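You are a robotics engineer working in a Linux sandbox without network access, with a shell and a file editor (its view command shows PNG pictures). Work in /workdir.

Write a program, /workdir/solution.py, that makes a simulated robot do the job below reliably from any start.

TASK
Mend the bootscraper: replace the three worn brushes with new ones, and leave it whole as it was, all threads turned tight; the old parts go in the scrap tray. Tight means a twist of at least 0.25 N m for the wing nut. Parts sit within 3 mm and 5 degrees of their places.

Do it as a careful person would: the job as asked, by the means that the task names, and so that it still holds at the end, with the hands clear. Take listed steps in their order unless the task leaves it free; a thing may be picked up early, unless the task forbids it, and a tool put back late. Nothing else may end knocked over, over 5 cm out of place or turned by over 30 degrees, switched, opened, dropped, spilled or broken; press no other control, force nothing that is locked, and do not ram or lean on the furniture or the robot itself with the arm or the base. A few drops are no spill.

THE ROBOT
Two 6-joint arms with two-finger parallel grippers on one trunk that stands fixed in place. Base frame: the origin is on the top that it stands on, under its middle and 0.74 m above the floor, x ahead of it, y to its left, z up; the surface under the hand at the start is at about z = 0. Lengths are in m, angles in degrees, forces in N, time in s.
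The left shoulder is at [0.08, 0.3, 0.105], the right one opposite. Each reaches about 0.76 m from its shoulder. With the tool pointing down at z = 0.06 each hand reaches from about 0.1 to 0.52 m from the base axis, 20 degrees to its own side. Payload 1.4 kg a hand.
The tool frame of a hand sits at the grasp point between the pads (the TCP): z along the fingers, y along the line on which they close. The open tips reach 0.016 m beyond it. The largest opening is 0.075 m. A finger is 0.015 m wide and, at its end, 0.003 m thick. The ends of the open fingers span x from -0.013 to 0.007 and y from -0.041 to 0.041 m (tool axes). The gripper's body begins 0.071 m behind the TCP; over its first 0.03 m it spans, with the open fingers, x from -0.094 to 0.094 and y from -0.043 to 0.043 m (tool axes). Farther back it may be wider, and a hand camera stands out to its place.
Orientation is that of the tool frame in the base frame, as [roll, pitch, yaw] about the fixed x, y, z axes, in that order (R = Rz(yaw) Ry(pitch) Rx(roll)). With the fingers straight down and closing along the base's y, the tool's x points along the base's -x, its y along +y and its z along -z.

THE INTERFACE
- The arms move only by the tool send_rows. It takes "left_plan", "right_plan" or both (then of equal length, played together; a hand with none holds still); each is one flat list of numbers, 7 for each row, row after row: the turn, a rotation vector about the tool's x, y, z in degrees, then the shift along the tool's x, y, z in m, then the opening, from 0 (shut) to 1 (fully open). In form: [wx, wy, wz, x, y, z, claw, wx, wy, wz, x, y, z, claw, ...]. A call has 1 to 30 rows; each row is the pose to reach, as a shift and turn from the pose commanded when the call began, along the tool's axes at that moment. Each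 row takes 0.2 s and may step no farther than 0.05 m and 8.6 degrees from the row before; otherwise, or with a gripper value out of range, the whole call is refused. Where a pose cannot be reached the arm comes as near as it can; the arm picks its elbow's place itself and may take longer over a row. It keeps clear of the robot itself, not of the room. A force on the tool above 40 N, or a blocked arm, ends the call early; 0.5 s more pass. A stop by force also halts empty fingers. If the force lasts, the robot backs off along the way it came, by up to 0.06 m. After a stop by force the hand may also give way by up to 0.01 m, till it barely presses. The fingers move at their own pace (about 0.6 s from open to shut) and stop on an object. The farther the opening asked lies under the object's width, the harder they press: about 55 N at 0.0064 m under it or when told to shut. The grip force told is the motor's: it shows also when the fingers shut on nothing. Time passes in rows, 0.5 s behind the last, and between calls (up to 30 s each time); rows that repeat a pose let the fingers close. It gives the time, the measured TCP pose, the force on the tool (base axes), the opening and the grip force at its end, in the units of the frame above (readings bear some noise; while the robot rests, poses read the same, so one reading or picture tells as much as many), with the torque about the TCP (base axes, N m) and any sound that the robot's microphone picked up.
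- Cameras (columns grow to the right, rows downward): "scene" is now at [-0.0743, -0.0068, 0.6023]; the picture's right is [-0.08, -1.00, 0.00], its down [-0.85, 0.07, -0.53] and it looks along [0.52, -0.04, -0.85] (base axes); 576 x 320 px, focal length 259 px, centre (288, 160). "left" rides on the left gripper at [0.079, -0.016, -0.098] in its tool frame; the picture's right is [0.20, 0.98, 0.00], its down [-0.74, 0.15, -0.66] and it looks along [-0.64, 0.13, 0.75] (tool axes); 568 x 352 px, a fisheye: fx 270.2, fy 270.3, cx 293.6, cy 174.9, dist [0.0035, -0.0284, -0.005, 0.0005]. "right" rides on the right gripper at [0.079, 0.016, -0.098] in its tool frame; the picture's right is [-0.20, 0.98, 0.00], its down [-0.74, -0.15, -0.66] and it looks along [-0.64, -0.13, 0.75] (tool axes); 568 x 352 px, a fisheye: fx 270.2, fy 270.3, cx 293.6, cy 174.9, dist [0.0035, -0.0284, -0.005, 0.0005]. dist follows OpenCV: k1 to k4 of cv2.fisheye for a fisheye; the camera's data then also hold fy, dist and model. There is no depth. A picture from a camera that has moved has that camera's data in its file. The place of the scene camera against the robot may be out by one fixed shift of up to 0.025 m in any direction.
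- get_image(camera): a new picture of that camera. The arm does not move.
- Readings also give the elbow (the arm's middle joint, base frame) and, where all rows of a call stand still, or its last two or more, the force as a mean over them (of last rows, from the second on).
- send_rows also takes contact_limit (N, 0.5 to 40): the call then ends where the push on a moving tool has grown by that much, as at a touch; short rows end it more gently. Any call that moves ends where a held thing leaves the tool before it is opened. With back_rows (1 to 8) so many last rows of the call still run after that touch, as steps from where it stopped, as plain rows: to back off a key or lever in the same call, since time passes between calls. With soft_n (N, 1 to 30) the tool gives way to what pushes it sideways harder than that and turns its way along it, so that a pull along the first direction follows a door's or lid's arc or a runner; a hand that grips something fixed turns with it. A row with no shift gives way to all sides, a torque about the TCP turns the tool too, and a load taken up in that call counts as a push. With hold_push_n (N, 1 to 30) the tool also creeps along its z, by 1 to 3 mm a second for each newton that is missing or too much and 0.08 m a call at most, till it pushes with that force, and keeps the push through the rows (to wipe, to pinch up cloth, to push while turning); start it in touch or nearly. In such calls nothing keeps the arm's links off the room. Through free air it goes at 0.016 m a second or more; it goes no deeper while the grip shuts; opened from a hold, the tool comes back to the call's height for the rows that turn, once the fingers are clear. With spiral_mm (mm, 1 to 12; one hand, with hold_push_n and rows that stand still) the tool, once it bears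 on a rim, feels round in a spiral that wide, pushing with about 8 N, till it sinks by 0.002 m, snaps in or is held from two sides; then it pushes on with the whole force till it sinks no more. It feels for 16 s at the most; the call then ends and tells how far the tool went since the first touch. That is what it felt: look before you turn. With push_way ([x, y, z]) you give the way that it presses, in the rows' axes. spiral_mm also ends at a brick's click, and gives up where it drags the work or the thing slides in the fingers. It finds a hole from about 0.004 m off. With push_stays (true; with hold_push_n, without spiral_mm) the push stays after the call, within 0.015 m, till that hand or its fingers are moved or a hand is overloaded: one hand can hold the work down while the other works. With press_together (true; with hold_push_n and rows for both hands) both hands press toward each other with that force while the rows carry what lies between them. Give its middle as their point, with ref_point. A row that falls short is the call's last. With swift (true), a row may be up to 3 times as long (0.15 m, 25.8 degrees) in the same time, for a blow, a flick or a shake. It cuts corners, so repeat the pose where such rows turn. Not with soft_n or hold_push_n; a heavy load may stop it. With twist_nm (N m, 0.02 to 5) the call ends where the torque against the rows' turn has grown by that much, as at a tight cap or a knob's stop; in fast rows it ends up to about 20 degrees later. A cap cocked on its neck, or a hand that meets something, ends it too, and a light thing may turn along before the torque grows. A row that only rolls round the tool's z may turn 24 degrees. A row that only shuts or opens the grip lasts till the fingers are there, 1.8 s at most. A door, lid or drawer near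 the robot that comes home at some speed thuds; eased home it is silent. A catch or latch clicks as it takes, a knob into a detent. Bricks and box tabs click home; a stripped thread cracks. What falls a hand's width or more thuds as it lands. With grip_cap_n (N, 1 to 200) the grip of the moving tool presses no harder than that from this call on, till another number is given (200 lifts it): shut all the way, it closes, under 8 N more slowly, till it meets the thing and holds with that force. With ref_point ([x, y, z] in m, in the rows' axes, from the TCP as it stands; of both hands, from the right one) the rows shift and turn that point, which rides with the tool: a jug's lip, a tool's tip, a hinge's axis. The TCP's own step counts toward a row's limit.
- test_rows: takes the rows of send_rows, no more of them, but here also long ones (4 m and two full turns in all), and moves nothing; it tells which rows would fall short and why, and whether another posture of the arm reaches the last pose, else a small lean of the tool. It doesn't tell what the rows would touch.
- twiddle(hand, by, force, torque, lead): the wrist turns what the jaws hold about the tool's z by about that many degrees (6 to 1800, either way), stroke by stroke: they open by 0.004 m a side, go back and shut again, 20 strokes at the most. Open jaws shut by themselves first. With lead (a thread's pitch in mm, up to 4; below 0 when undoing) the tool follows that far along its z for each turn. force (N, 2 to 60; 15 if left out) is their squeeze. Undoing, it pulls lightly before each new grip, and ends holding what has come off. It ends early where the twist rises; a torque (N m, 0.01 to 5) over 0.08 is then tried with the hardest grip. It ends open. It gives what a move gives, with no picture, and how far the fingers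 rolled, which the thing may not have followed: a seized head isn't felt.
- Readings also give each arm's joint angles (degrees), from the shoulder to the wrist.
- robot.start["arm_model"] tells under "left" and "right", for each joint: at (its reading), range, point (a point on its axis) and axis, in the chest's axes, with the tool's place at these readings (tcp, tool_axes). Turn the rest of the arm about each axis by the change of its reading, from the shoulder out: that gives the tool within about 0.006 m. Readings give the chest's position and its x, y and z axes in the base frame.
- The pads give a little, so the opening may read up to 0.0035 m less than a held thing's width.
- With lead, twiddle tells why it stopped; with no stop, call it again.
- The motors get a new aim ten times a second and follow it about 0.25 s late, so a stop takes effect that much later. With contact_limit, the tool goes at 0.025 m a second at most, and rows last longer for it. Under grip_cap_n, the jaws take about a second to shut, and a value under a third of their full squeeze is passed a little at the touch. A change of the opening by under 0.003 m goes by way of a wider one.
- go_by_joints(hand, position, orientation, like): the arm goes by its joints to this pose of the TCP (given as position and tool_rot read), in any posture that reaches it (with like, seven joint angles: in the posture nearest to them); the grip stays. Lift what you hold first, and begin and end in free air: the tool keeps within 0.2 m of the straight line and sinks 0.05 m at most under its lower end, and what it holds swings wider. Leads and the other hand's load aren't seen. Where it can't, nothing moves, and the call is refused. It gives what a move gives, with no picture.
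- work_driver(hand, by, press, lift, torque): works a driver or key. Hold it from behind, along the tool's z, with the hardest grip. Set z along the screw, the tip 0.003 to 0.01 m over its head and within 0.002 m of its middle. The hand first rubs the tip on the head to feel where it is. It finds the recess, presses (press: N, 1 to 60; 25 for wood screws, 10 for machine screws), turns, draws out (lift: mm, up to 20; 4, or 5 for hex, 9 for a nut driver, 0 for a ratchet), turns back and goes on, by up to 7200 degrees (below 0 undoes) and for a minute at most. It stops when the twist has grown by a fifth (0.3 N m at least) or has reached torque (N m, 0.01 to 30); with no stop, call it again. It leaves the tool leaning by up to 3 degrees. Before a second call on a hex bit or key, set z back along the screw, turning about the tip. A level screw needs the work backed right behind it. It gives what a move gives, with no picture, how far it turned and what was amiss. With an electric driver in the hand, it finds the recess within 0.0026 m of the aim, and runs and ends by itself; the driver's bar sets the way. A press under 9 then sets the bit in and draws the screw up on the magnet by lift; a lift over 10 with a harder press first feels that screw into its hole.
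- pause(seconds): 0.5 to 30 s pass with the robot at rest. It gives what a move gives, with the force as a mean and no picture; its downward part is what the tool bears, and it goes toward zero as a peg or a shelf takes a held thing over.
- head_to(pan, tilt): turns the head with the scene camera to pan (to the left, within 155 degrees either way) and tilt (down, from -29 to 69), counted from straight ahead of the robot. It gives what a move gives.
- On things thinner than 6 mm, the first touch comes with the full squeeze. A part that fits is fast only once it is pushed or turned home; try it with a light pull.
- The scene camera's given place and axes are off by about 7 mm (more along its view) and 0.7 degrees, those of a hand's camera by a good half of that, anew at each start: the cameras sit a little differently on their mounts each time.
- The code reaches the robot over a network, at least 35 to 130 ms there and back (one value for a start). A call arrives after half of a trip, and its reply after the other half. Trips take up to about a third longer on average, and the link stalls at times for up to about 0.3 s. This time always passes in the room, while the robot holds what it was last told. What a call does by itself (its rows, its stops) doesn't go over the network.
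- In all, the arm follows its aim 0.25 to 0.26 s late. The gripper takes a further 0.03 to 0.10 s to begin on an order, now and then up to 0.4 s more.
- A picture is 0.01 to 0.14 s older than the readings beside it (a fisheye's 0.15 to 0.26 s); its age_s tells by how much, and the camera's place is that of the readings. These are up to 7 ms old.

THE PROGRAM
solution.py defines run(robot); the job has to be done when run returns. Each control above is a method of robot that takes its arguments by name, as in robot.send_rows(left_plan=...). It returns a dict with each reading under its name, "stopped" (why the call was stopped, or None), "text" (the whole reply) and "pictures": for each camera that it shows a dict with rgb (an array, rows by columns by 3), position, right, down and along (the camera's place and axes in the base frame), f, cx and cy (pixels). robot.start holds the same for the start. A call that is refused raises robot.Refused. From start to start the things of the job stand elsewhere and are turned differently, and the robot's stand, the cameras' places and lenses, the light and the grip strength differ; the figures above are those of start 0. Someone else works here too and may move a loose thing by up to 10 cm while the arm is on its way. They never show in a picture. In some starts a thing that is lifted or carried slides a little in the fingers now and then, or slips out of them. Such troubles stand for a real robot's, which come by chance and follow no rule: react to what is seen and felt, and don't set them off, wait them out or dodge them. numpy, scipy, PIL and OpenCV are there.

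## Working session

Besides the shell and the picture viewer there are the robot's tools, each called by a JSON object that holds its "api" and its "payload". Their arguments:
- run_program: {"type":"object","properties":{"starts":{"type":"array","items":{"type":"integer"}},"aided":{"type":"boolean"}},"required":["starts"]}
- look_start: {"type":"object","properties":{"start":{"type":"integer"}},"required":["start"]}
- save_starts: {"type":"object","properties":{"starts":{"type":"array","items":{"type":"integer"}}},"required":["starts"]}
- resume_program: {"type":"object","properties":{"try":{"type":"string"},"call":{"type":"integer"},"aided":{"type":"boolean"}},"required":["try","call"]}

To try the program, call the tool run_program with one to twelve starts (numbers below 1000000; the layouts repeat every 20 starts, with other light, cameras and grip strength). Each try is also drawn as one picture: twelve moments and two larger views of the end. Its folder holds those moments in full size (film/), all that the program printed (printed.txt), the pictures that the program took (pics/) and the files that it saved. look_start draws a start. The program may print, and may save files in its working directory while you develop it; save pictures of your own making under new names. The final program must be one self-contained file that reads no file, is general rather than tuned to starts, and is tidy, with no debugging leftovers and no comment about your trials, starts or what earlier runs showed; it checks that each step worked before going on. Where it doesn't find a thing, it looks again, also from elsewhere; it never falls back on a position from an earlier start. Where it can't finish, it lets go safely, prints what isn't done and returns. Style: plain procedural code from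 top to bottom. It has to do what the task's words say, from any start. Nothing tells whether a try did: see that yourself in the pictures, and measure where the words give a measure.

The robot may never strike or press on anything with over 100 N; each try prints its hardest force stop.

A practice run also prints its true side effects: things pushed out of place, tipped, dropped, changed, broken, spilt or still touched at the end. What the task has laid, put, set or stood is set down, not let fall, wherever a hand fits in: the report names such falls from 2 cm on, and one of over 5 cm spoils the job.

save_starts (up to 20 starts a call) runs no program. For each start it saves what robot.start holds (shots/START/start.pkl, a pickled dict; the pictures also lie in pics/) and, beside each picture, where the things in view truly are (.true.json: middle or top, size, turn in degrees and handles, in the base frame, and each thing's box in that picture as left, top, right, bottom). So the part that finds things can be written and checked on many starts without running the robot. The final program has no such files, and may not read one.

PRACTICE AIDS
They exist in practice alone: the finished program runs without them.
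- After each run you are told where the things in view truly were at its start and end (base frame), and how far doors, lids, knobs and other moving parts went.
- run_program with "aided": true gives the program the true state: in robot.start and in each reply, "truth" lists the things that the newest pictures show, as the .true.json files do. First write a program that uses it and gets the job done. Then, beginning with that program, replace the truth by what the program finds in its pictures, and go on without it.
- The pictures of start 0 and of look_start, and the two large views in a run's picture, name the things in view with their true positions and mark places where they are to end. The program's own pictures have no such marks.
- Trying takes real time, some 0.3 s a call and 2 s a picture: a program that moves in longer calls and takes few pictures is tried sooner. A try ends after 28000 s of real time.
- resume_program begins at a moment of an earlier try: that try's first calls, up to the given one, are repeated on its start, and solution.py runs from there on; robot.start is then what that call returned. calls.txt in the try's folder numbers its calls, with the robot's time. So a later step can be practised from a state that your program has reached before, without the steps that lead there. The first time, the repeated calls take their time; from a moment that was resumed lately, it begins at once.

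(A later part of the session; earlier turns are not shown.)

```bash
cd /workdir/dev; cat a_geom.py b_vision.py c_parts.py c_arm.py
```

```text
import cv2
import numpy as np
from scipy.spatial.transform import Rotation
from scipy.special import expit

inv = np.linalg.inv
norm = np.linalg.norm
rad = np.radians


class Trouble(Exception):
    """A step went wrong and may be tried again."""


class Missing(Exception):
    """The job cannot go on."""


# ---------------------------------------------------------------- geometry

def rot(vector):
    return cv2.Rodrigues(np.asarray(vector, float))[0]


def rotvec(R):
    return Rotation.from_matrix(R).as_rotvec()


def pose(R=np.eye(3), p=(0, 0, 0)):
    T = np.eye(4)
    T[:3, :3], T[:3, 3] = R, p
    return T


def shift(x=0.0, y=0.0, z=0.0):
    return pose(p=(x, y, z))


def turn(x=0.0, y=0.0, z=0.0):
    return pose(rot(rad([x, y, z])))


def apply(T, points):
    return np.asarray(points, float) @ T[:3, :3].T + T[:3, 3]


def nudge(six):
    return pose(rot(six[3:]), six[:3])


def unnudge(T):
    return np.r_[T[:3, 3], rotvec(T[:3, :3])]


def cross_matrix(v):
    return np.array([[0, -v[2], v[1]], [v[2], 0, -v[0]], [-v[1], v[0], 0]])


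def wrap(degrees, period=360):
    return (degrees + period / 2) % period - period / 2


def heading(T):
    return np.degrees(np.arctan2(T[1, 0], T[0, 0]))


def down(x=0.0, y=0.0, z=0.0, yaw=0.0, lean=0.0):
    """Tool pose with the fingers down; they lean towards yaw, away from the camera."""
    return shift(x, y, z) @ turn(z=yaw) @ turn(y=180 - lean)


def blend(A, B, t):
    return pose(A[:3, :3] @ rot(t * rotvec(A[:3, :3].T @ B[:3, :3])), A[:3, 3] + t * (B[:3, 3] - A[:3, 3]))


def apart(A, B):
    """Distance in m and angle in degrees between two poses."""
    return norm(A[:3, 3] - B[:3, 3]), np.degrees(norm(rotvec(A[:3, :3].T @ B[:3, :3])))


# ---------------------------------------------------------------- pictures

TABLE, GREY, WOOD, BLUE, GREEN, RED, DARK, WORN, VAGUE, UNKNOWN = range(10)


def pixels(pic, X):
    """Points in the camera's frame to pixels."""
    r = np.hypot(X[:, 0], X[:, 1]) + 1e-12
    if "dist" in pic:
        th = np.arctan2(r, X[:, 2])
        s = th * np.polyval([*pic["dist"][::-1], 1], th * th) / r
    else:
        s = 1 / np.maximum(X[:, 2], 1e-3)
    return np.c_[pic["cx"] + pic["f"] * s * X[:, 0], pic["cy"] + pic.get("fy", pic["f"]) * s * X[:, 1]]


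def rays(pic, uv):
    """Pixels to unit directions in the camera's frame."""
    x = (uv[:, 0] - pic["cx"]) / pic["f"]
    y = (uv[:, 1] - pic["cy"]) / pic.get("fy", pic["f"])
    r = np.hypot(x, y) + 1e-12
    th = np.arctan(r)
    if "dist" in pic:
        for _ in range(7):
            th = r / np.polyval([*pic["dist"][::-1], 1], th * th)
    return np.c_[np.sin(th) * x / r, np.sin(th) * y / r, np.cos(th)]


def classify(pic):
    """Add soft colour maps to a picture, balanced so that the table is grey."""
    img = cv2.GaussianBlur(pic["rgb"].astype(np.float32), (0, 0), 0.7)
    logs = np.log(img + 6)
    a, b, light = logs[..., 0] - logs[..., 1], logs[..., 2] - logs[..., 1], img.mean(2)
    bright = light > np.percentile(light, 65)
    grey = bright & (np.abs(a + 0.1) < 0.2) & (np.abs(b + 0.04) < 0.12)
    grey = grey if grey.sum() > 500 else bright
    counts, a_bins, b_bins = np.histogram2d(a[grey], b[grey], bins=(70, 60), range=((-0.35, 0.35), (-0.3, 0.3)))
    i, j = np.unravel_index(cv2.GaussianBlur(counts, (0, 0), 2).argmax(), counts.shape)
    a, b, light = a - a_bins[i] - 0.005, b - b_bins[j] - 0.005, light / np.median(light[grey])
    tan, off_tan = 0.45 * a - 0.89 * b, 0.89 * a + 0.45 * b
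    maps = {WOOD: expit((tan - 0.17) / 0.035) * expit((0.3 - off_tan) / 0.05) * expit((off_tan + 0.22) / 0.05),
            BLUE: expit((b - 0.27) / 0.05) * expit(-(a + 0.03) / 0.05),
            GREEN: expit((-a - 0.4) / 0.07) * expit((-b - 0.1) / 0.07),
            RED: expit((a - 0.5) / 0.07) * expit((b + 0.25) / 0.05)}
    plain = np.prod([1 - m for m in maps.values()], 0)
    maps[DARK] = plain * expit((0.58 - light) / 0.06)
    maps[TABLE] = plain - maps[DARK]
    maps[GREY] = expit((0.085 - np.hypot(a, b)) / 0.01)
    maps[WORN] = expit((tan - 0.1) / 0.025) * (1 - maps[RED]) * (1 - maps[GREEN])
    pic.update(img=img, hidden=np.zeros(light.shape, bool), maps={k: m.astype(np.float32) for k, m in maps.items()})
    return pic


def sample(image, uv):
    uv = uv.astype(np.float32)
    return cv2.remap(image, uv[..., 0], uv[..., 1], cv2.INTER_LINEAR, borderMode=cv2.BORDER_REPLICATE)


def sample_maps(pic, colours, uv, blur=0):
    values = np.zeros(uv.shape[:2], np.float32)
    for colour in np.unique(colours):
        image = cv2.GaussianBlur(pic["maps"][colour], (0, 0), blur) if blur else pic["maps"][colour]
        values[colours == colour] = sample(image, uv[colours == colour])
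    return values


def in_view(pic, X):
    """Which points (camera frame) lie in the picture and not behind the fingers."""
    uv = pixels(pic, X)
    height, width = pic["hidden"].shape
    ok = (uv[:, 0] > 4) & (uv[:, 0] < width - 5) & (uv[:, 1] > 4) & (uv[:, 1] < height - 5) & (X[:, 2] > 0.005)
    ok[ok] = ~pic["hidden"][uv[ok, 1].astype(int), uv[ok, 0].astype(int)]
    return ok


# ---------------------------------------------------------------- fitting shapes to pictures

def box(x, y, z, colour, sharp=True):
    return np.array([min(x), min(y), min(z)]), np.array([max(x), max(y), max(z)]), colour, sharp


def moved(T, boxes):
    """Upright boxes around these, once shifted and turned."""
    return [box(*apply(T, cloud([b], 9)).T, b[2], b[3]) for b in boxes]


def cloud(boxes, spacing=0.014):
    """Points all through these boxes."""
    grids = [np.meshgrid(*(np.linspace(a, b, int((b - a) / spacing) + 2) for a, b in zip(*box[:2]))) for box in boxes]
    return np.concatenate([np.stack(grid, -1).reshape(-1, 3) for grid in grids])


def cast(scene, directions):
    """Distance and colour of the first box that each ray from the camera meets."""
    depth, colour = np.full(len(directions), 9.0), np.full(len(directions), TABLE)
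    for T, boxes in scene:
        back = inv(T)
        d = back[:3, :3] @ directions.T
        d[np.abs(d) < 1e-9] = 1e-9
        for low, high, kind, _ in boxes:
            a, b = (low - back[:3, 3])[:, None] / d, (high - back[:3, 3])[:, None] / d
            near, far = np.minimum(a, b).max(0), np.maximum(a, b).min(0)
            hit = (near < far) & (near > 0) & (near < depth)
            depth[hit], colour[hit] = near[hit], kind
    return depth, colour


def edge_normals(pic, T, points, directions):
    along = pixels(pic, apply(T, points + 1e-4 * directions)) - pixels(pic, apply(T, points))
    return along[:, ::-1] * [1, -1] / (norm(along, axis=1)[:, None] + 1e-12)


def outline(pic, T, boxes, others):
    """Visible points on box edges where the colour changes: points, outward normals, inner colour."""
    points, directions, colours = [], [], []
    for low, high, colour, sharp in boxes:
        for axis in range(3) if sharp else ():
            steps = np.arange(low[axis] + 0.002, high[axis] - 0.0015, 0.003)
            for first in low, high:
                for second in low, high:
                    edge = np.empty((len(steps), 3))
                    edge[:, axis], edge[:, axis - 1], edge[:, axis - 2] = steps, first[axis - 1], second[axis - 2]
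                    points.append(edge)
                    directions.append(np.tile(np.eye(3)[axis], (len(steps), 1)))
                    colours.append(np.full(len(steps), colour))
    points, directions, colours = map(np.concatenate, (points, directions, colours))
    X = apply(T, points)
    scene, distance = [(T, boxes), *others], norm(X, axis=1)
    ok = in_view(pic, X) & (cast(scene, X / distance[:, None])[0] > distance - 0.0005)
    points, colours, uv = points[ok], colours[ok], pixels(pic, X[ok])
    normals = edge_normals(pic, T, points, directions[ok])
    a, far_a, b, far_b = (cast(scene, rays(pic, uv + k * normals))[1] for k in (-0.4, -3, 0.4, 3))
    flip = b == colours
    normals[flip] *= -1
    ok = (a != b) & (a == far_a) & (b == far_b) & ((a == colours) | flip) & (np.where(flip, a, b) != UNKNOWN)
    return points[ok], normals[ok], colours[ok]


def find_edges(pic, uv, normals, colours, reach):
    """Where each colour really ends along its normal, and whether such an end was found."""
    steps, rows = np.arange(-reach - 6, reach + 7), np.arange(len(uv))
    line = uv[:, None] + steps[None, :, None] * normals[:, None]
    share = sample_maps(pic, colours, line)
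    fall = sum(share[:, 6 - k:-6 - k] - share[:, 6 + k:-6 + k] for k in (1, 2, 3)) / 3
    best = (fall * (1 - 0.3 * (steps[6:-6] / reach) ** 2)).argmax(1)
    profile = sample(pic["img"], line)[rows[:, None], best[:, None] + np.arange(13)]
    profile = np.einsum("ntk,nk->nt", profile, profile[:, 2:4].mean(1) - profile[:, 9:11].mean(1))
    slope = profile[:, :-2] - profile[:, 2:]
    peak = 3 + slope[:, 3:8].argmax(1)
    before, at, after = slope[rows, peak - 1], slope[rows, peak], slope[rows, peak + 1]
    fine = np.clip(0.5 * (before - after) / np.minimum(before - 2 * at + after, -1e-3), -1, 1)
    found = uv + (best - reach + peak - 5 + fine)[:, None] * normals
    return found, (fall[rows, best] > 0.4) & (sample(pic["hidden"].astype(np.uint8), found[None])[0] == 0)


def slide_outline(pic, uv, normals, colours, reach):
    """Shift and turn an outline in the picture to where it matches best."""
    steps = np.arange(-reach, reach + 1, 3.0)
    shifts = np.array([(a, b) for a in steps for b in steps])
    middle, few, best = uv.mean(0), slice(None, None, len(uv) // 200 + 1), (-9, uv)
    for angle in rad(np.arange(-6, 7, 2)):
        turned = (uv - middle) @ rot([0, 0, angle])[:2, :2] + middle
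        inner, outer = (sample_maps(pic, colours[few], (turned + k * normals)[few, None] + shifts, 2) for k in (-4, 4))
        score = (inner - outer).mean(0) * (1 - 0.15 * (shifts ** 2).sum(1) / reach ** 2)
        if score.max() > best[0]:
            best = score.max(), turned + shifts[score.argmax()]
    return best[1]


def align(pic, T, points, normals, found, prior, prior_info, scale):
    """Robust least squares: bring model points onto the found edges. Returns the pose and its information."""
    for _ in range(5):
        uv = pixels(pic, apply(T, points))
        miss = ((found - uv) * normals).sum(1)
        J = np.stack([((pixels(pic, apply(T @ nudge(1e-5 * e), points)) - uv) * normals).sum(1) / 1e-5
                      for e in np.eye(6)], 1)
        weight = 1 / ((1 + (miss / scale) ** 2) * max(scale, 1.8)) ** 2
        info = J.T @ (J * weight[:, None]) + prior_info
        T = T @ nudge(np.linalg.solve(info, J.T @ (weight * miss) + prior_info @ unnudge(inv(T) @ prior)))
    return T, info


def fit(pic, prior, covariance, shape):
    """Fit a pose in the camera's frame; shape(T) gives its outline. Returns pose, covariance, share matched."""
    T, prior_info = prior, inv(covariance)
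    points, normals, colours = shape(T)
    if len(points) < 20:
        return prior, covariance, 0.0
    uv = pixels(pic, apply(T, points))
    spread = sum((pixels(pic, apply(T @ nudge(e), points)) - uv) ** 2 for e in np.linalg.cholesky(covariance).T)
    spread = np.sqrt(np.median(spread.sum(1)))
    if spread > 4:
        found = slide_outline(pic, uv, normals, colours, min(3 * int(spread), 45))
        T, _ = align(pic, T, np.r_[points, points], np.repeat(np.eye(2), len(points), 0), np.r_[found, found],
                     prior, prior_info, 20)
    for reach, scale in (10, 6), (7, 3), (4, 1.5), (3, 1), (3, 1):
        points, normals, colours = shape(T)
        if len(points) < 20:
            return prior, covariance, 0.0
        found, ok = find_edges(pic, pixels(pic, apply(T, points)), normals, colours, reach)
        T, info = align(pic, T, points[ok], normals[ok], found[ok], prior, prior_info, scale)
    miss = ((found - pixels(pic, apply(T, points))) * normals).sum(1)
    good = ok & (np.abs(miss) < 1.5)
    note_fit(pic, T, points, good)  #D
    return T, inv(info), good.mean()


# ---------------------------------------------------------------- searching pictures from above

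def overhead(pic, image, xs, ys, z, unseen=0.0):
    """A picture's map laid onto the level plane at height z."""
    x, y = np.meshgrid(xs, ys)
    X = apply(inv(pic["camera"]), np.c_[x.ravel(), y.ravel(), np.full(x.size, z)])
    values = sample(image, pixels(pic, X).reshape(*x.shape, 2))
    return np.where(in_view(pic, X).reshape(x.shape), values, np.float32(unseen))


def ticks(reach, cell):
    return cell * np.arange(-int(reach / cell), int(reach / cell) + 1)


def sweep(image, kernel):
    return cv2.filter2D(image, -1, kernel.astype(np.float32), borderType=cv2.BORDER_CONSTANT)


def spot(pics, marks, period, centre, radius, z, least):
    """Where things with these coloured boxes stand at height z: (score, pose), best first."""
    cell, band = 0.003 + radius / 400, 0.012
    size = max(norm(np.maximum(-low, high)[:2]) for low, high, _, _ in marks) + band
    xs, ys = centre[0] + ticks(radius + size, cell), centre[1] + ticks(radius + size, cell)
    maps = []
    for low, high, colour, _ in marks:
        colour = np.max([np.minimum(*(overhead(pic, pic["maps"][colour], xs, ys, z + end[2]) for end in (low, high)))
                         for pic in pics], 0)
        bare = np.min([overhead(pic, pic["maps"][TABLE], xs, ys, z + high[2], 9) for pic in pics], 0)
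        maps.append((colour, colour - 0.5 * bare * (bare < 2)))
    x, y = np.meshgrid(ticks(size, cell), ticks(size, cell))
    best, yaws = np.zeros((len(ys), len(xs))), np.zeros((len(ys), len(xs)))
    for yaw in range(-period // 2, period // 2, 4):
        local, score, total = apply(turn(z=-yaw), np.stack([x, y, 0 * x], -1))[..., :2], 0, 0
        for (low, high, _, _), (around, inside) in zip(marks, maps):
            outside = np.maximum(low[:2] - local, local - high[:2]).max(-1)
            kernel = np.clip(-outside / cell, -1, 1) * (np.abs(outside) < band)
            score = score + sweep(inside, kernel.clip(0, 1)) + sweep(around, kernel.clip(-1, 0))
            total += kernel.clip(0, 1).sum()
        yaws[score / total > best] = yaw
        best = np.maximum(best, score / total)
    x, y = np.meshgrid(xs, ys)
    best[np.hypot(x - centre[0], y - centre[1]) > radius] = 0
    found = []
    while best.max() > least:
        i = np.unravel_index(best.argmax(), best.shape)
        found.append((best[i], shift(x[i], y[i], z) @ turn(z=yaws[i])))
        local = apply(inv(found[-1][1]), np.stack([x, y, 0 * x], -1))
        best[(np.abs(local[..., 0]) < size + 0.03) & (np.abs(local[..., 1]) < 0.035)] = 0
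    return found


HUB_TOP = 0.012


def spot_nut(pic, centre, radius, z, least):
    """Where upright wing nuts stand, best first: a dark bore in a bright ring, and two wing tips that mirror the sky."""
    cell = 0.0005
    xs, ys = centre[0] + ticks(radius + 0.02, cell), centre[1] + ticks(radius + 0.02, cell)
    logs = np.log(pic["img"] + 6)
    light = overhead(pic, logs[..., 2], xs, ys, z + HUB_TOP)
    x, y = np.meshgrid(ticks(0.008, cell), ticks(0.008, cell))
    r, angle = np.hypot(x, y), np.degrees(np.arctan2(y, x))
    areas = [r < 0.004] + [(np.abs(r - 0.006) < 0.001) & (np.abs(wrap(angle - a)) < 30) for a in range(0, 360, 45)]
    bore, *ring = (sweep(light, area / area.sum()) for area in areas)
    score = ((np.min(ring, 0) + np.mean(ring, 0)) / 2 - bore) * (sweep(1.0 * (light == 0), r < 0.008) < 0.5)
    x, y = np.meshgrid(xs, ys)
    score[np.hypot(x - centre[0], y - centre[1]) > radius] = 0
    tint, found = cv2.GaussianBlur(logs[..., 2] - logs[..., 1], (0, 0), 2), []
    while score.max() > least and len(found) < 4:
        i = np.unravel_index(score.argmax(), score.shape)
        poses = [shift(x[i], y[i], z) @ turn(z=yaw) for yaw in range(-90, 90, 4)]
        tips = [apply(inv(pic["camera"]) @ T, [(0.0155, 0, 0.021), (-0.0155, 0, 0.021)]) for T in poses]
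        found.append((score[i], poses[sample(tint, np.array([pixels(pic, X) for X in tips])).sum(1).argmax()]))
        score[np.hypot(x - x[i], y - y[i]) < 0.02] = 0
    return found


# ---------------------------------------------------------------- the parts
# Each part has x along its length, and its origin under its middle or its hole.
# boxes: its shape; marks: what to search for; period: the turn after which it looks the same;
# entry: how far it sinks into its seat; the rest tells how it is held.

STUD_Y, STUD_TOP, SIDE_TOP, PITCH, THREAD = 0.1015, 0.099, 0.086, 0.00125, 0.008
SOLE_GRIP = dict(period=180, entry=0.014, width=0.04, opening=0.05, weight=1.0, middle=0.0, height=0.0085,
                 leans=(10, 20, 0, 30), offsets=(0, 0.02, -0.02, 0.035, -0.035), look=(-0.05, 0.06))
BASE = dict(period=180, marks=[box((-0.105, 0.105), (-0.135, 0.135), (0.007, 0.007), BLUE)],
            boxes=[box((-0.105, 0.105), (-0.135, 0.135), (0.002, 0.007), BLUE)]
            + [part for T in (turn(), turn(z=180)) for part in moved(T, [
                box((-0.095, 0.095), (0.096, 0.126), (0.008, 0.028), UNKNOWN, False),
                box((-0.088, 0.088), (0.065, 0.096), (0.008, 0.02), UNKNOWN, False),
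                box((-0.004, 0.004), (STUD_Y - 0.004, STUD_Y + 0.004), (0.008, STUD_TOP), UNKNOWN, False)])])
TRAY = dict(period=90, marks=[box((-0.112, 0.112), (-0.112, 0.112), (0.002, 0.033), RED)],
            boxes=[box((-0.112, 0.112), (-0.112, 0.112), (0, 0.004), RED)]
            + [part for yaw in (0, 90, 180, 270)
               for part in moved(turn(z=yaw), [box((-0.112, 0.112), (0.108, 0.112), (0, 0.035), RED)])])
NEW_BRUSH = dict(SOLE_GRIP, marks=[box((-0.075, 0.075), (-0.018, 0.018), (0.018, 0.036), GREEN)],
                 boxes=[box((-0.092, 0.092), (-0.02, 0.02), (0, 0.014), WOOD),
                        box((-0.075, 0.075), (-0.018, 0.018), (0.014, 0.038), VAGUE, False)])
WORN_BRUSH = dict(SOLE_GRIP, marks=[box((-0.085, 0.085), (-0.02, 0.02), (0.01, 0.03), WORN)],
                  boxes=[box((-0.092, 0.092), (-0.02, 0.02), (0, 0.014), WORN),
                         box((-0.078, 0.078), (-0.02, 0.02), (0.014, 0.038), UNKNOWN, False)])
SIDE_BRUSH = dict(period=360, entry=STUD_TOP - 0.022, width=0.056, opening=0.075, weight=2.5, middle=-0.016,
                  height=0.035, leans=(15, 20, 25, 30), offsets=(0, -0.02), look=(-0.05, 0.06),
                  marks=[box((-0.088, 0.088), (-0.024, 0.012), (0.064, 0.064), WOOD),
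                         box((-0.08, 0.08), (-0.044, -0.024), (0.06, 0.06), DARK)],
                  boxes=[box((-0.088, 0.088), (-0.024, 0.012), (0, 0.064), WOOD),
                         box((-0.08, 0.08), (-0.044, -0.024), (0.024, 0.062), VAGUE, False)])
NUT = dict(period=180, entry=STUD_TOP - SIDE_TOP - THREAD, width=0.0165, opening=0.075, weight=0.2, middle=0.0,
           height=0.008, leans=(10, 15, 20), offsets=(0,), look=(0.0, 0.03), marks=[],
           boxes=[box((-0.02, 0.02), (-0.012, 0.012), (0, 0.022), UNKNOWN, False)])

SOLE_SEATS = [shift(x, 0, 0.008) @ turn(z=90) for x in (-0.062, 0, 0.062)]
SIDE_SEATS = {"left": shift(0, STUD_Y, 0.022), "right": shift(0, -STUD_Y, 0.022) @ turn(z=180)}
NUT_SEATS = {"left": shift(0, STUD_Y, SIDE_TOP) @ turn(z=90), "right": shift(0, -STUD_Y, SIDE_TOP) @ turn(z=90)}
TRAY_SEATS = [shift(x, 0, 0.004) @ turn(z=90) for x in (0.065, 0, -0.065)]

# ---------------------------------------------------------------- the arms

SIDE = {"left": 1, "right": -1}
JOINTS = [0, 1, 3, 4, 5, 6]
OPEN = 0.075


def forward(arm, q):
    """Tool pose and Jacobian at joint angles q."""
    T, lines = arm["chest"], []
    for axis, point, angle in zip(arm["axes"], arm["points"], rad(q - arm["at"])):
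        lines.append((T[:3, :3] @ axis, apply(T, point)))
        R = rot(axis * angle)
        T = T @ pose(R, point - R @ point)
    T = T @ arm["tool"]
    return T, np.array([[*(cross_matrix(a) @ (T[:3, 3] - p)), *a] for a, p in lines]).T


def inverse(arm, T, q=None):
    """Joint angles for a tool pose (near q, if given), and the degrees left to the nearest joint limit."""
    if q is None:
        out = bearing(arm, T)
        q = np.array([out * arm["axes"][0][2], 25, 76, 79, 90, wrap(heading(T @ turn(y=180)) - out) * arm["axes"][5][2]])
    for _ in range(30):
        now, J = forward(arm, q)
        miss = np.r_[T[:3, 3] - now[:3, 3], rotvec(T[:3, :3] @ now[:3, :3].T)]
        if np.abs(miss).max() < 2e-5:
            return q, min((q - arm["range"][:, 0]).min(), (arm["range"][:, 1] - q).min())
        step = np.linalg.solve(J.T @ J + 1e-5 * np.eye(6), J.T @ miss)
        q = q + np.degrees(step * min(1, 0.4 / np.abs(step).max()))
    return q, -99.0


def bearing(arm, T):
    """The direction from the shoulder to T, in degrees."""
    x, y = T[:2, 3] - arm["points"][0][:2]
    return np.degrees(np.arctan2(y, x))


def reach(arm, T):
    """The level distance from the shoulder to T."""
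    return norm(T[:2, 3] - arm["points"][0][:2])


def new_arm(start, name):
    model = start["arm_model"][name]
    arm = {key: np.array(model[source], float)[JOINTS]
           for key, source in (("axes", "axis"), ("points", "point"), ("at", "at"), ("range", "range"))}
    arm["axes"] /= norm(arm["axes"], axis=1)[:, None]
    u, _, vt = np.linalg.svd(np.array(model["tool_axes"]).T)
    arm.update(name=name, side=SIDE[name], tool=pose(u @ vt, model["tcp"]), chest=shift(*start["chest position"]))
    take_readings(arm, start)
    arm.update(aim=arm["q"], sent=arm["read"], opening=arm["gap"])
    return arm


def take_readings(arm, reply):
    name = arm["name"]
    roll, pitch, yaw = reply[name + "_tool_rot"]
    arm["read"] = shift(*reply[name + "_position"]) @ turn(z=yaw) @ turn(y=pitch) @ turn(x=roll)
    arm["q"] = inverse(arm, arm["read"], np.array(reply[name + "_joint angles"], float)[JOINTS])[0]
    arm["gap"] = reply[name + "_finger_gap"]
    arm["squeeze"] = reply[name + "_gripper_force"]
    arm["force"] = np.array(reply[name + "_ft_force"])
    arm["moment"] = np.array(reply[name + "_moment"])
```

```bash
cd /workdir/dev; cat d_track.py e_move.py f_find.py
```

```text
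# ---------------------------------------------------------------- what is where
# One Kalman filter holds the errors of both arms and of the scene camera, and the places (x, y, yaw) of the things.
# For each arm: joint offsets, play in the joints, a fixed shift, and the camera's place on its mount.

OFFSETS, PLAY, SHIFT, CAMERA, SCENE = slice(0, 6), slice(6, 12), slice(12, 15), slice(15, 21), np.arange(42, 48)
PLAY_SD = np.array([0.12, 0.08, 0.08, 0.12, 0.25, 0.15])
ARM_SD = np.r_[0.6, 0.5, 0.7, 3, 2.5, 3, PLAY_SD, 0.011, 0.005, 0.004, [0.0035] * 3, [0.004] * 3]
SCENE_SD = np.r_[[0.016] * 3, [0.008] * 3]
SIGHT_SD = np.r_[[0.00015] * 3, [0.0012] * 3]
MOUNT = {"left": pose(rot([-0.5998, -0.4878, 1.3035]), [0.0786, -0.0162, -0.0973]),
         "right": pose(rot([-0.5153, -0.6327, 1.6894]), [0.0786, 0.0162, -0.0973])}

# A finger in mm, measured from its pad: two hulls around it, and the edges that the camera sees against the table.
FINGER_HULLS = [[(-8, 0, 16), (8, 0, 16), (8, 3, 16), (-8, 3, 16), (8, 8, -12), (8, 0, -12), (-28, 0, -12)],
                [(8, 8, -12), (8, 0, -12), (-28, 0, -12), (8, 26, -55), (12, 26, -72), (9, 0, -72), (-52, 0, -47),
                 (-40, 28, -63)]]
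FINGER_EDGES = [([(-4.0, 0, 15.9), (-14.1, 0, 5.5), (-40.7, 0, -31.6)], [(7, 1.5, 18.8), (7, 7.1, -11.9), (7, 21.8, -47.3)]),
                ([(-4.1, 0, 17.1), (-15.4, 0, 7.1), (-36.6, 0, -34.1)], [(7, 1.0, 21.1), (7, 7.1, -12.4), (7, 23.0, -50.3)])]

S = {}


def begin(robot):
    S.update(robot=robot, things={}, x=np.zeros(48), P=np.diag(np.r_[ARM_SD, ARM_SD, SCENE_SD] ** 2))
    S["arms"] = {name: new_arm(robot.start, name) for name in SIDE}
    for k, arm in enumerate(S["arms"].values()):
        arm.update(index=np.arange(21 * k, 21 * k + 21), load=None, home=False)


def mount(arm, x=None):
    return MOUNT[arm["name"]] @ nudge((S["x"] if x is None else x)[arm["index"]][CAMERA])


def tool(arm, x=None, q=None):
    """Where the tool really is."""
    errors = (S["x"] if x is None else x)[arm["index"]]
    return shift(*errors[SHIFT]) @ forward(arm, (arm["q"] if q is None else q) + errors[OFFSETS] + errors[PLAY])[0]


def eye(pic, x=None):
    """Where the camera really was when it took this picture."""
    x = S["x"] if x is None else x
    if pic["arm"]:
        return tool(pic["arm"], x, pic["q"]) @ mount(pic["arm"], x)
    return shift(*x[SCENE[:3]]) @ pic["given"] @ pose(rot(x[SCENE[3:]]))


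def joints_for(arm, T, near=None):
    """The joint readings at which the tool is really at T, and the degrees left to the nearest limit."""
    errors = S["x"][arm["index"]]
    q, margin = inverse(arm, shift(*-errors[SHIFT]) @ T, near)
    q = q - errors[OFFSETS] - errors[PLAY]
    return q, min((q - arm["range"][:, 0]).min(), (arm["range"][:, 1] - q).min()) if margin > -99 else margin


def enter(name, kind, host=None, seat=None):
    """Enter a thing. Its host is the thing that it sits on, or the hand that holds it, or None; seat is its pose there."""
    S["things"][name] = dict(kind, name=name, index=len(S["x"]) + np.arange(3), host=host, seat=seat, z=0.0)
    S["x"], S["P"] = np.pad(S["x"], (0, 3)), np.pad(S["P"], (0, 3))


def put(name, T, sd, sd_yaw):
    """Note that a thing stands by itself at T, known to within sd (m) and sd_yaw (degrees)."""
    S["things"][name].update(host=None, z=T[2, 3])
    i = S["things"][name]["index"]
    S["x"][i] = T[0, 3], T[1, 3], heading(T)
    S["P"][i, :] = S["P"][:, i] = 0
    doubt(name, sd, sd_yaw)


def doubt(name, sd, sd_yaw):
    i = S["things"][name]["index"]
    S["P"][i, i] += np.square([sd, sd, sd_yaw])


def place(name, x=None):
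    thing = S["things"][name]
    if thing["host"] in SIDE:
        return tool(S["arms"][thing["host"]], x) @ thing["seat"]
    if thing["host"]:
        return place(thing["host"], x) @ thing["seat"]
    px, py, yaw = (S["x"] if x is None else x)[thing["index"]]
    return shift(px, py, thing["z"]) @ turn(z=yaw)


def hosted(host):
    return [name for name, thing in S["things"].items() if thing["host"] == host]


def assembly(name, key="boxes"):
    """The boxes or marks of a thing and of all that sits on it."""
    parts = [S["things"][part] for part in hosted(name)]
    return S["things"][name][key] + [b for part in parts for b in moved(part["seat"], part[key])]


def observe(model, index, match, least):
    """Match model(state), a pose in the camera's frame, to a picture; if it fits, update the filter."""
    prior, H = model(S["x"]), np.zeros((6, len(S["x"])))
    for i in index:
        x = S["x"].copy()
        x[i] += 1e-4
        H[:, i] = unnudge(inv(prior) @ model(x)) / 1e-4
    covariance = H @ S["P"] @ H.T + np.diag(SIGHT_SD ** 2)
    T, after, share = match(prior, covariance)
    change, info = unnudge(inv(prior) @ T), inv(covariance)
    surprise = change @ info @ change
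    log("   fit %.2f surprise %.1f" % (share, surprise), (1000 * change[:3]).round(1), np.degrees(change[3:]).round(1))  #D
    if share < least or surprise > 60:
        return False
    gain = S["P"] @ H.T @ info
    S["x"] = S["x"] + gain @ change
    S["P"] = S["P"] - gain @ (covariance - after) @ gain.T
    return True


def finger_points(hull, opening, side):
    corners = (np.array(hull) / 1000 + [0, opening / 2, 0]) * [1, side, 1]
    return np.concatenate([(t * corners[:, None] + (1 - t) * corners).reshape(-1, 3) for t in (0.25, 0.5)])


def scene_photo(pic=None):
    pic = classify(dict(pic or S["robot"].get_image(camera="scene")["pictures"]["scene"]))
    u, _, vt = np.linalg.svd(np.c_[pic["right"], pic["down"], pic["along"]])
    pic.update(arm=None, index=SCENE, given=pose(u @ vt, pic["position"]))
    pic["camera"] = eye(pic)
    note_photo(pic)  #D
    return pic


def photo(arm):
    """A picture from a hand's camera, with the hand itself masked out."""
    pic = classify(dict(S["robot"].get_image(camera=arm["name"])["pictures"][arm["name"]]))
    hidden = np.zeros(pic["hidden"].shape, np.uint8)
    for side in -1, 1:
        for hull in FINGER_HULLS:
            uv = pixels(pic, apply(inv(mount(arm)), finger_points(hull, arm["gap"], side)))
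            cv2.fillConvexPoly(hidden, cv2.convexHull(np.round(uv).astype(np.int32)), 1)
    hidden[292:, 120:480] = 1
    v, u = np.indices(hidden.shape)
    hidden[np.hypot(u - pic["cx"], v - pic["cy"]) > 272] = 1
    pic.update(arm=arm, index=arm["index"], q=arm["q"], camera=tool(arm) @ mount(arm),
               hidden=cv2.dilate(hidden, cv2.getStructuringElement(cv2.MORPH_ELLIPSE, (11, 11))) > 0)
    note_photo(pic)  #D
    return pic


def see_fingers(pic):
    """Find the camera's place on the hand from the outline of the open fingers."""
    arm, pic = pic["arm"], dict(pic, hidden=np.zeros_like(pic["hidden"]))
    points, directions = [], []
    for side, (pad_edge, back_edge) in zip((arm["side"], -arm["side"]), FINGER_EDGES):
        for edge, counts, outward in (pad_edge, (4, 25), -side), (back_edge, (14, 18), side):
            corners = (np.array(edge) / 1000 + [0, arm["gap"] / 2, 0]) * [1, side, 1]
            for a, b, count in zip(corners, corners[1:], counts):
                points += [a + t * (b - a) for t in np.linspace(0, 1, count + 2)[1:-1]]
                directions += [outward * (b - a)] * count
    points, directions = np.array(points), np.array(directions)

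    def shape(T):
        return points, edge_normals(pic, T, points, directions), np.full(len(points), DARK)

    return observe(lambda x: inv(mount(arm, x)), arm["index"][CAMERA], lambda *prior: fit(pic, *prior, shape), 0.7)


def shape_of(pic, name):
    """A function from a thing's pose in the camera's frame to its outline, with all else in the way."""
    back, arm = inv(eye(pic)), pic["arm"]
    others = [(back @ place(other), assembly(other)) for other in hosted(None) if other != name]
    if arm and arm["load"] and arm["load"] is not S["things"][name]:
        others.append((inv(mount(arm)) @ arm["load"]["seat"], arm["load"]["boxes"]))
    return lambda T: outline(pic, T, assembly(name), others)


def see(pic, name, least=0.6):
    """Find a standing thing in the picture by its outline, near where it is expected."""
    log("  see", name)  #D
    return observe(lambda x: inv(eye(pic, x)) @ place(name, x), np.r_[pic["index"], S["things"][name]["index"]],
                   lambda *prior: fit(pic, *prior, shape_of(pic, name)), least)


def see_bore(pic, name):
    """Tie a nut that was just spotted in this picture to the camera that saw it."""
    bore = np.tile([0, 0, HUB_TOP], (12, 1))
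    found = pixels(pic, apply(inv(pic["camera"]) @ place(name), bore))

    def match(prior, covariance):
        T, info = align(pic, prior, bore, np.tile(np.eye(2), (6, 1)), found, prior, inv(covariance), 2)
        return T, inv(info), 1.0

    return observe(lambda x: inv(eye(pic, x)) @ place(name, x), np.r_[pic["index"], S["things"][name]["index"]], match, 1)


# ---------------------------------------------------------------- moving

FRICTION = np.array([0.25, 0.49, 0.48, 0.39, 0.37, 0.3])     # degrees by which each joint trails its aim
STIFFNESS = rad([80, 80, 80, 10, 10, 10])                    # N m per degree
BODY = cloud([box((-0.094, 0.094), (-0.043, 0.043), (-0.11, -0.071), DARK)])
ROBOT = [box((-0.1, 0.05), (-0.05, 0.05), (0, 0.7), DARK), box((-1, -0.04), (-1, 1), (0, 0.005), DARK)] + [
    part for y in (-0.3, 0.3) for part in (box((0.02, 0.1), (y - 0.105, y + 0.105), (0, 0.02), DARK),
                                           box((0, 0.115), (y - 0.055, y + 0.055), (0, 0.16), DARK))]


def update(reply):
    """Take in a reply. The play of a joint that has moved is unknown again."""
    for arm in S["arms"].values():
        before = arm["q"]
        take_readings(arm, reply)
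        kept = np.exp(-np.abs(arm["q"] - before) / 2)
        i = arm["index"][PLAY]
        S["x"][i] *= kept
        S["P"][i, :] *= kept[:, None]
        S["P"][:, i] *= kept
        S["P"][i, i] += (1 - kept ** 2) * PLAY_SD ** 2
    return reply


def holds(arm, thing):
    return -0.005 < arm["gap"] - thing["width"] < 0.003 and arm["squeeze"] > 5


def send(arm, aims, opening=None, **options):
    """Send joint aims as rows. Returns why the arm was stopped, or None."""
    arm.update(opening=arm["opening"] if opening is None else opening, home=False)
    rows, last, scale = [], arm["aim"], 3 if options.get("swift") else 1
    for aim in aims:
        distance, degrees = apart(forward(arm, last)[0], forward(arm, aim)[0])
        rows += list(np.linspace(last, aim, int(max(distance / 0.047, degrees / 8.3) / scale) + 2)[1:])
        last = aim
    for first in range(0, len(rows), 30):
        back, plan = inv(arm["sent"]), []
        for aim in rows[first:first + 30]:
            arm["aim"], arm["sent"] = aim, forward(arm, aim)[0]
            six = unnudge(back @ arm["sent"])
            plan += [*np.degrees(six[3:]), *six[:3], np.clip(arm["opening"] / OPEN, 0, 1)]
        reply = update(S["robot"].send_rows(**{arm["name"] + "_plan": [float(v) for v in plan]}, **options))
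        note_move(arm, reply, options)  #D
        stopped = reply["stopped"] or next((key for key in reply if "out of reach" in key), None)
        if stopped:
            arm["aim"], arm["sent"] = arm["q"], arm["read"]
        if arm["load"] and not holds(arm, arm["load"]):
            thing, arm["load"] = arm["load"], None
            put(thing["name"], shift(*place(thing["name"])[:2, 3]) @ turn(z=heading(place(thing["name"]))), 0.03, 30)
            raise Trouble("the %s slipped out of the fingers" % thing["name"])
        if stopped:
            return stopped
    return None


def strain(arm, q, press=0.0):
    """How far the joints must be aimed past q to bear the load and to press down with this force."""
    T, J = forward(arm, q)
    lift = np.array([0, 0, arm["load"]["weight"] if arm["load"] else 0])
    lever = T[:3, :3] @ arm["load"]["seat"][:3, 3] if arm["load"] else np.zeros(3)
    return J.T @ np.r_[lift - [0, 0, press], np.cross(lever, lift)] / STIFFNESS


def follow_joints(arm, path, opening=None, press=0.0, **options):
    """Follow joint readings, one a row, aiming ahead of friction and load."""
    q, aims = arm["q"], []
    lead = arm["aim"] - q - strain(arm, q)
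    for goal in path:
        lead = np.clip(lead + 8 * (goal - q), -FRICTION, FRICTION)
        aims.append(np.clip(goal + lead + strain(arm, goal, press), *(arm["range"] + [0.2, -0.2]).T))
        q = goal
    return send(arm, aims, opening, **options)


def leaned(arm, T, margin=2.0, near=None):
    """The joint readings for T, with the tool leaned away from the shoulder as far as it takes to be reached."""
    out, angle = rad(bearing(arm, T)), 0.0
    while angle < 55:
        tilt = rot(rad(angle) * np.array([np.sin(out), -np.cos(out), 0]))
        q, left = joints_for(arm, pose(tilt @ T[:3, :3], T[:3, 3]), near)
        if left >= margin:
            return q
        angle += np.clip((margin - left) / 1.5, 0.1, 5)
    raise Trouble("the %s hand cannot reach %s" % (arm["name"], T[:3, 3].round(2)))


def follow(arm, poses, opening=None, **options):
    """Follow true tool poses, one a row."""
    path = [arm["q"]]
    for T in poses:
        path.append(leaned(arm, T, 0.8, path[-1]))
    return follow_joints(arm, path[1:], opening, **options)


def go(arm, T, opening=None, step=0.02, **options):
    """Go straight to T."""
    start = tool(arm)
    distance, degrees = apart(start, T)
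    count = int(max(distance / step, degrees / 6)) + 1
    return follow(arm, [blend(start, T, (k + 1) / count) for k in range(count)], opening, **options)


def grip(arm, opening):
    return send(arm, [arm["aim"]], opening)


def hand_points(opening):
    """Points all over the hand but for the very ends of the fingers."""
    fingers = np.concatenate([finger_points(hull, opening, side) for hull in FINGER_HULLS for side in (-1, 1)])
    return np.r_[BODY, np.unique(fingers[fingers[:, 2] < 0.01].round(4), axis=0)]


def bulk(arm, opening):
    """Points all over the hand and what it holds."""
    held = [apply(arm["load"]["seat"], cloud(arm["load"]["boxes"]))] if arm["load"] else []
    return np.concatenate([hand_points(opening), *held])


def clearance(poses, points, reserved=()):
    """For each pose, how near these points come to the things, the robot's own stand and the table's ends."""
    points = np.array([apply(T, points) for T in poses], np.float32)
    room = np.full(len(poses), 0.1)
    beyond = [box((-1, 1), (end, 3 * end), (0, 1), DARK) for end in S["ends"].values()]
    for T, boxes in [(np.eye(4), ROBOT + beyond), *reserved] + [(place(name), assembly(name)) for name in hosted(None)]:
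        x, y, z = np.moveaxis(apply(inv(T), points), -1, 0)
        for low, high, _, _ in boxes:
            gaps = [np.abs(v - (a + b) / 2) - (b - a) / 2 for v, a, b in zip((x, y, z), low, high)]
            room = np.minimum(room, np.maximum(np.maximum(gaps[0], gaps[1]), gaps[2]).min(1))
    return room


def joint_path(arm, stops):
    path = []
    for a, b in zip(stops, stops[1:]):
        distance, degrees = apart(forward(arm, a)[0], forward(arm, b)[0])
        path += list(np.linspace(a, b, int(max(distance / 0.038, degrees / 7.2) + 0.9) + 1)[1:])
    return path or stops[-1:]


def at_reach(arm, T, distance):
    return shift(*(distance / reach(arm, T) - 1) * (T[:2, 3] - arm["points"][0][:2])) @ T


def travel(arm, T, opening=None):
    """Go to T through free air: up, in towards the shoulder, round, out and down, no higher than it takes."""
    ends, goal = (tool(arm), T), leaned(arm, T)
    points = bulk(arm, max(opening or 0, arm["gap"]))
    swings = abs(wrap(bearing(arm, ends[0]) - bearing(arm, T))) > 12
    best = (-9, joint_path(arm, [arm["q"], goal]), 0, 0)
    for height in np.arange(min(ends[0][2, 3], T[2, 3]), 0.25, 0.02):
        up = [shift(z=max(height - end[2, 3], 0)) @ end for end in ends]
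        near = [at_reach(arm, end, min(reach(arm, end), 0.33)) for end in up if swings]
        try:
            path = joint_path(arm, [arm["q"], *(leaned(arm, P) for P in [up[0], *near, up[1]]), goal])
        except Trouble:
            continue
        poses = [tool(arm, q=q) for q in [arm["q"], *path]]
        poses += [blend(A, B, 0.5) for A, B in zip(poses, poses[1:])]
        room = np.minimum(clearance(poses, points), [apply(P, points)[:, 2].min() for P in poses])
        way = np.array([[apart(P, poses[k])[0] for k in (0, len(path))] for P in poses])
        spare = np.minimum(room - np.minimum(0.018, (room[[0, len(path)]] - 0.003 + 0.25 * way).min(1)), 0).sum()
        best = max(best, (spare - height / 20, path, height, room.min()), key=lambda choice: choice[0])
        if best[0] > -(height + 0.02) / 20:
            break
    log(" travel height %.2f room %.1f rows %d" % (best[2], 1000 * best[3], len(best[1])))  #D
    if follow_joints(arm, best[1], opening) or apart(tool(arm), T)[0] > 0.015:
        raise Trouble("the %s arm was held up on its way" % arm["name"])


def go_home(arm):
    if not arm["home"]:
        T = shift(0.2, arm["side"] * np.clip(abs(S["ends"][arm["name"]]) - 0.15, 0.3, 0.44), 0.15)
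        travel(arm, T @ down(yaw=bearing(arm, T)))
        arm["home"] = True


def make_way(arm):
    go_home(S["arms"]["left" if arm["name"] == "right" else "right"])


# ---------------------------------------------------------------- finding things

def spots(pics, kind, centre, radius, z=0.0, marks=None):
    """Poses at which the pictures show a thing of this kind, best first."""
    if not kind["marks"]:
        found = [hit for pic in pics if pic["arm"] for hit in spot_nut(pic, centre, min(radius, 0.15), z, 0.35)]
    else:
        found = spot(pics, marks or kind["marks"], kind["period"], centre, radius, z, 0.3)
    log("  spots", [("%.2f" % score, (1000 * T[:3, 3]).round(), round(heading(T))) for score, T in found[:5]])  #D
    return [T for _, T in found if 0 < T[0, 3] < 0.75 and S["ends"]["right"] - 0.1 < T[1, 3] < S["ends"]["left"] + 0.1]


def views(centre):
    """Ever more pictures of the table around a point: from the head, then from the hands."""
    for arm in S["arms"].values():
        go_home(arm)
    yield scene_photo()
    for arm in sorted(S["arms"].values(), key=lambda arm: reach(arm, shift(*centre))):
        out = bearing(arm, shift(*centre))
        for yaw in np.clip([out, out - 35, out + 35], -100, 100):
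            distance = np.clip(reach(arm, shift(*centre)) - 0.04, 0.2, 0.36)
            travel(arm, shift(*arm["points"][0][:2]) @ turn(z=yaw) @ down(distance, 0, 0.15))
            yield photo(arm)
        go_home(arm)


def respot(pic, name, radius):
    """Search a picture for a standing thing within this radius of where it was."""
    thing, was = S["things"][name], place(name)
    twins = [place(other) for other in hosted(None) if other != name and S["things"][other]["boxes"] is thing["boxes"]]
    for T in spots([pic], thing, was[:2, 3], radius, thing["z"], assembly(name, "marks")):
        if all(apart(T, twin)[0] > apart(T, was)[0] for twin in twins):
            before = S["x"].copy(), S["P"].copy()
            put(name, T @ turn(z=wrap(heading(was) - heading(T)) - wrap(heading(was) - heading(T), thing["period"])), 0.008, 4)
            if see(pic, name, 0.55 if pic["arm"] else 0.35) if thing["marks"] else see_bore(pic, name):
                return True
            S["x"], S["P"] = before
    return False


def find(arm, name):
    """Find a standing thing from where the hand is. If it isn't near its place, search for it and raise Trouble."""
    pic, was = photo(arm), place(name)
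    if not ((name == "base" and see(pic, name)) or respot(pic, name, 0.05)):
        if not (respot(pic, name, 0.2) or any(respot(other, name, 0.25) for other in views(was[:2, 3]))):
            raise Missing("the %s is nowhere to be seen" % name)
        raise Trouble("the %s was not at its place" % name)
    distance, degrees = apart(was, place(name))
    if distance > 0.02 or degrees > (12 if S["things"][name]["marks"] else 25):
        raise Trouble("the %s was not at its place" % name)
    return pic


def table_end(pics, side):
    """How far the bare table goes on beside a shoulder."""
    ys = side * np.arange(0.42, 0.8, 0.005)
    bare = np.max([overhead(pic, pic["maps"][GREY], np.arange(-0.02, 0.03, 0.005), ys, 0) for pic in pics], 0)
    return ys[np.argmax(np.r_[bare.mean(1)[:-1], 0] < 0.3)] - 0.015 * side


def survey():
    """Gauge the hand cameras, and find the bootscraper, the tray and the new brushes."""
    pics = [scene_photo(S["robot"].start["pictures"]["scene"])]
    update(S["robot"].head_to(pan=0, tilt=60))
    pics.append(scene_photo())
    S["ends"] = {name: table_end(pics, side) for name, side in SIDE.items()}
    log("ENDS", S["ends"])  #D
    for arm in S["arms"].values():
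        go(arm, shift(z=0.05) @ tool(arm), step=0.03)
        for x in 0.2, 0.24, 0.17:
            follow_joints(arm, joint_path(arm, [arm["q"], leaned(arm, down(0.22, 0.3 * arm["side"], 0.16))]))
            go(arm, down(x, 0.3 * arm["side"], 0.11, 0, -15), step=0.03)
            if see_fingers(photo(arm)):
                break
        go_home(arm)
    sides = [mark for seat in SIDE_SEATS.values() for mark in moved(seat, SIDE_BRUSH["marks"][:1])]
    wanted = [(["base"], BASE, BASE["marks"] + sides), (["tray"], TRAY, None),
              (["new brush %d" % k for k in (1, 2, 3)], NEW_BRUSH, None)]
    for pic in views((0.35, 0.3)):
        pics.append(pic)
        for names, kind, marks in wanted:
            found = [] if names[0] in S["things"] else spots(pics, kind, (0.33, 0.05), 0.6, 0, marks)
            for name, T in zip(names, found if len(found) >= len(names) else []):
                enter(name, kind)
                put(name, T, 0.03, 4)
        if all(names[0] in S["things"] for names, _, _ in wanted):
            break
    else:
        raise Missing("the bootscraper, the tray or a new brush is nowhere to be seen")
    for k, seat in enumerate(SOLE_SEATS):
        enter("worn brush %d" % (k + 1), WORN_BRUSH, "base", seat)
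    for side in SIDE:
        enter(side + " side brush", SIDE_BRUSH, "base", SIDE_SEATS[side])
        enter(side + " wing nut", NUT, "base", NUT_SEATS[side])
    for name in hosted(None):
        respot(pics[2], name, 0.02)
```

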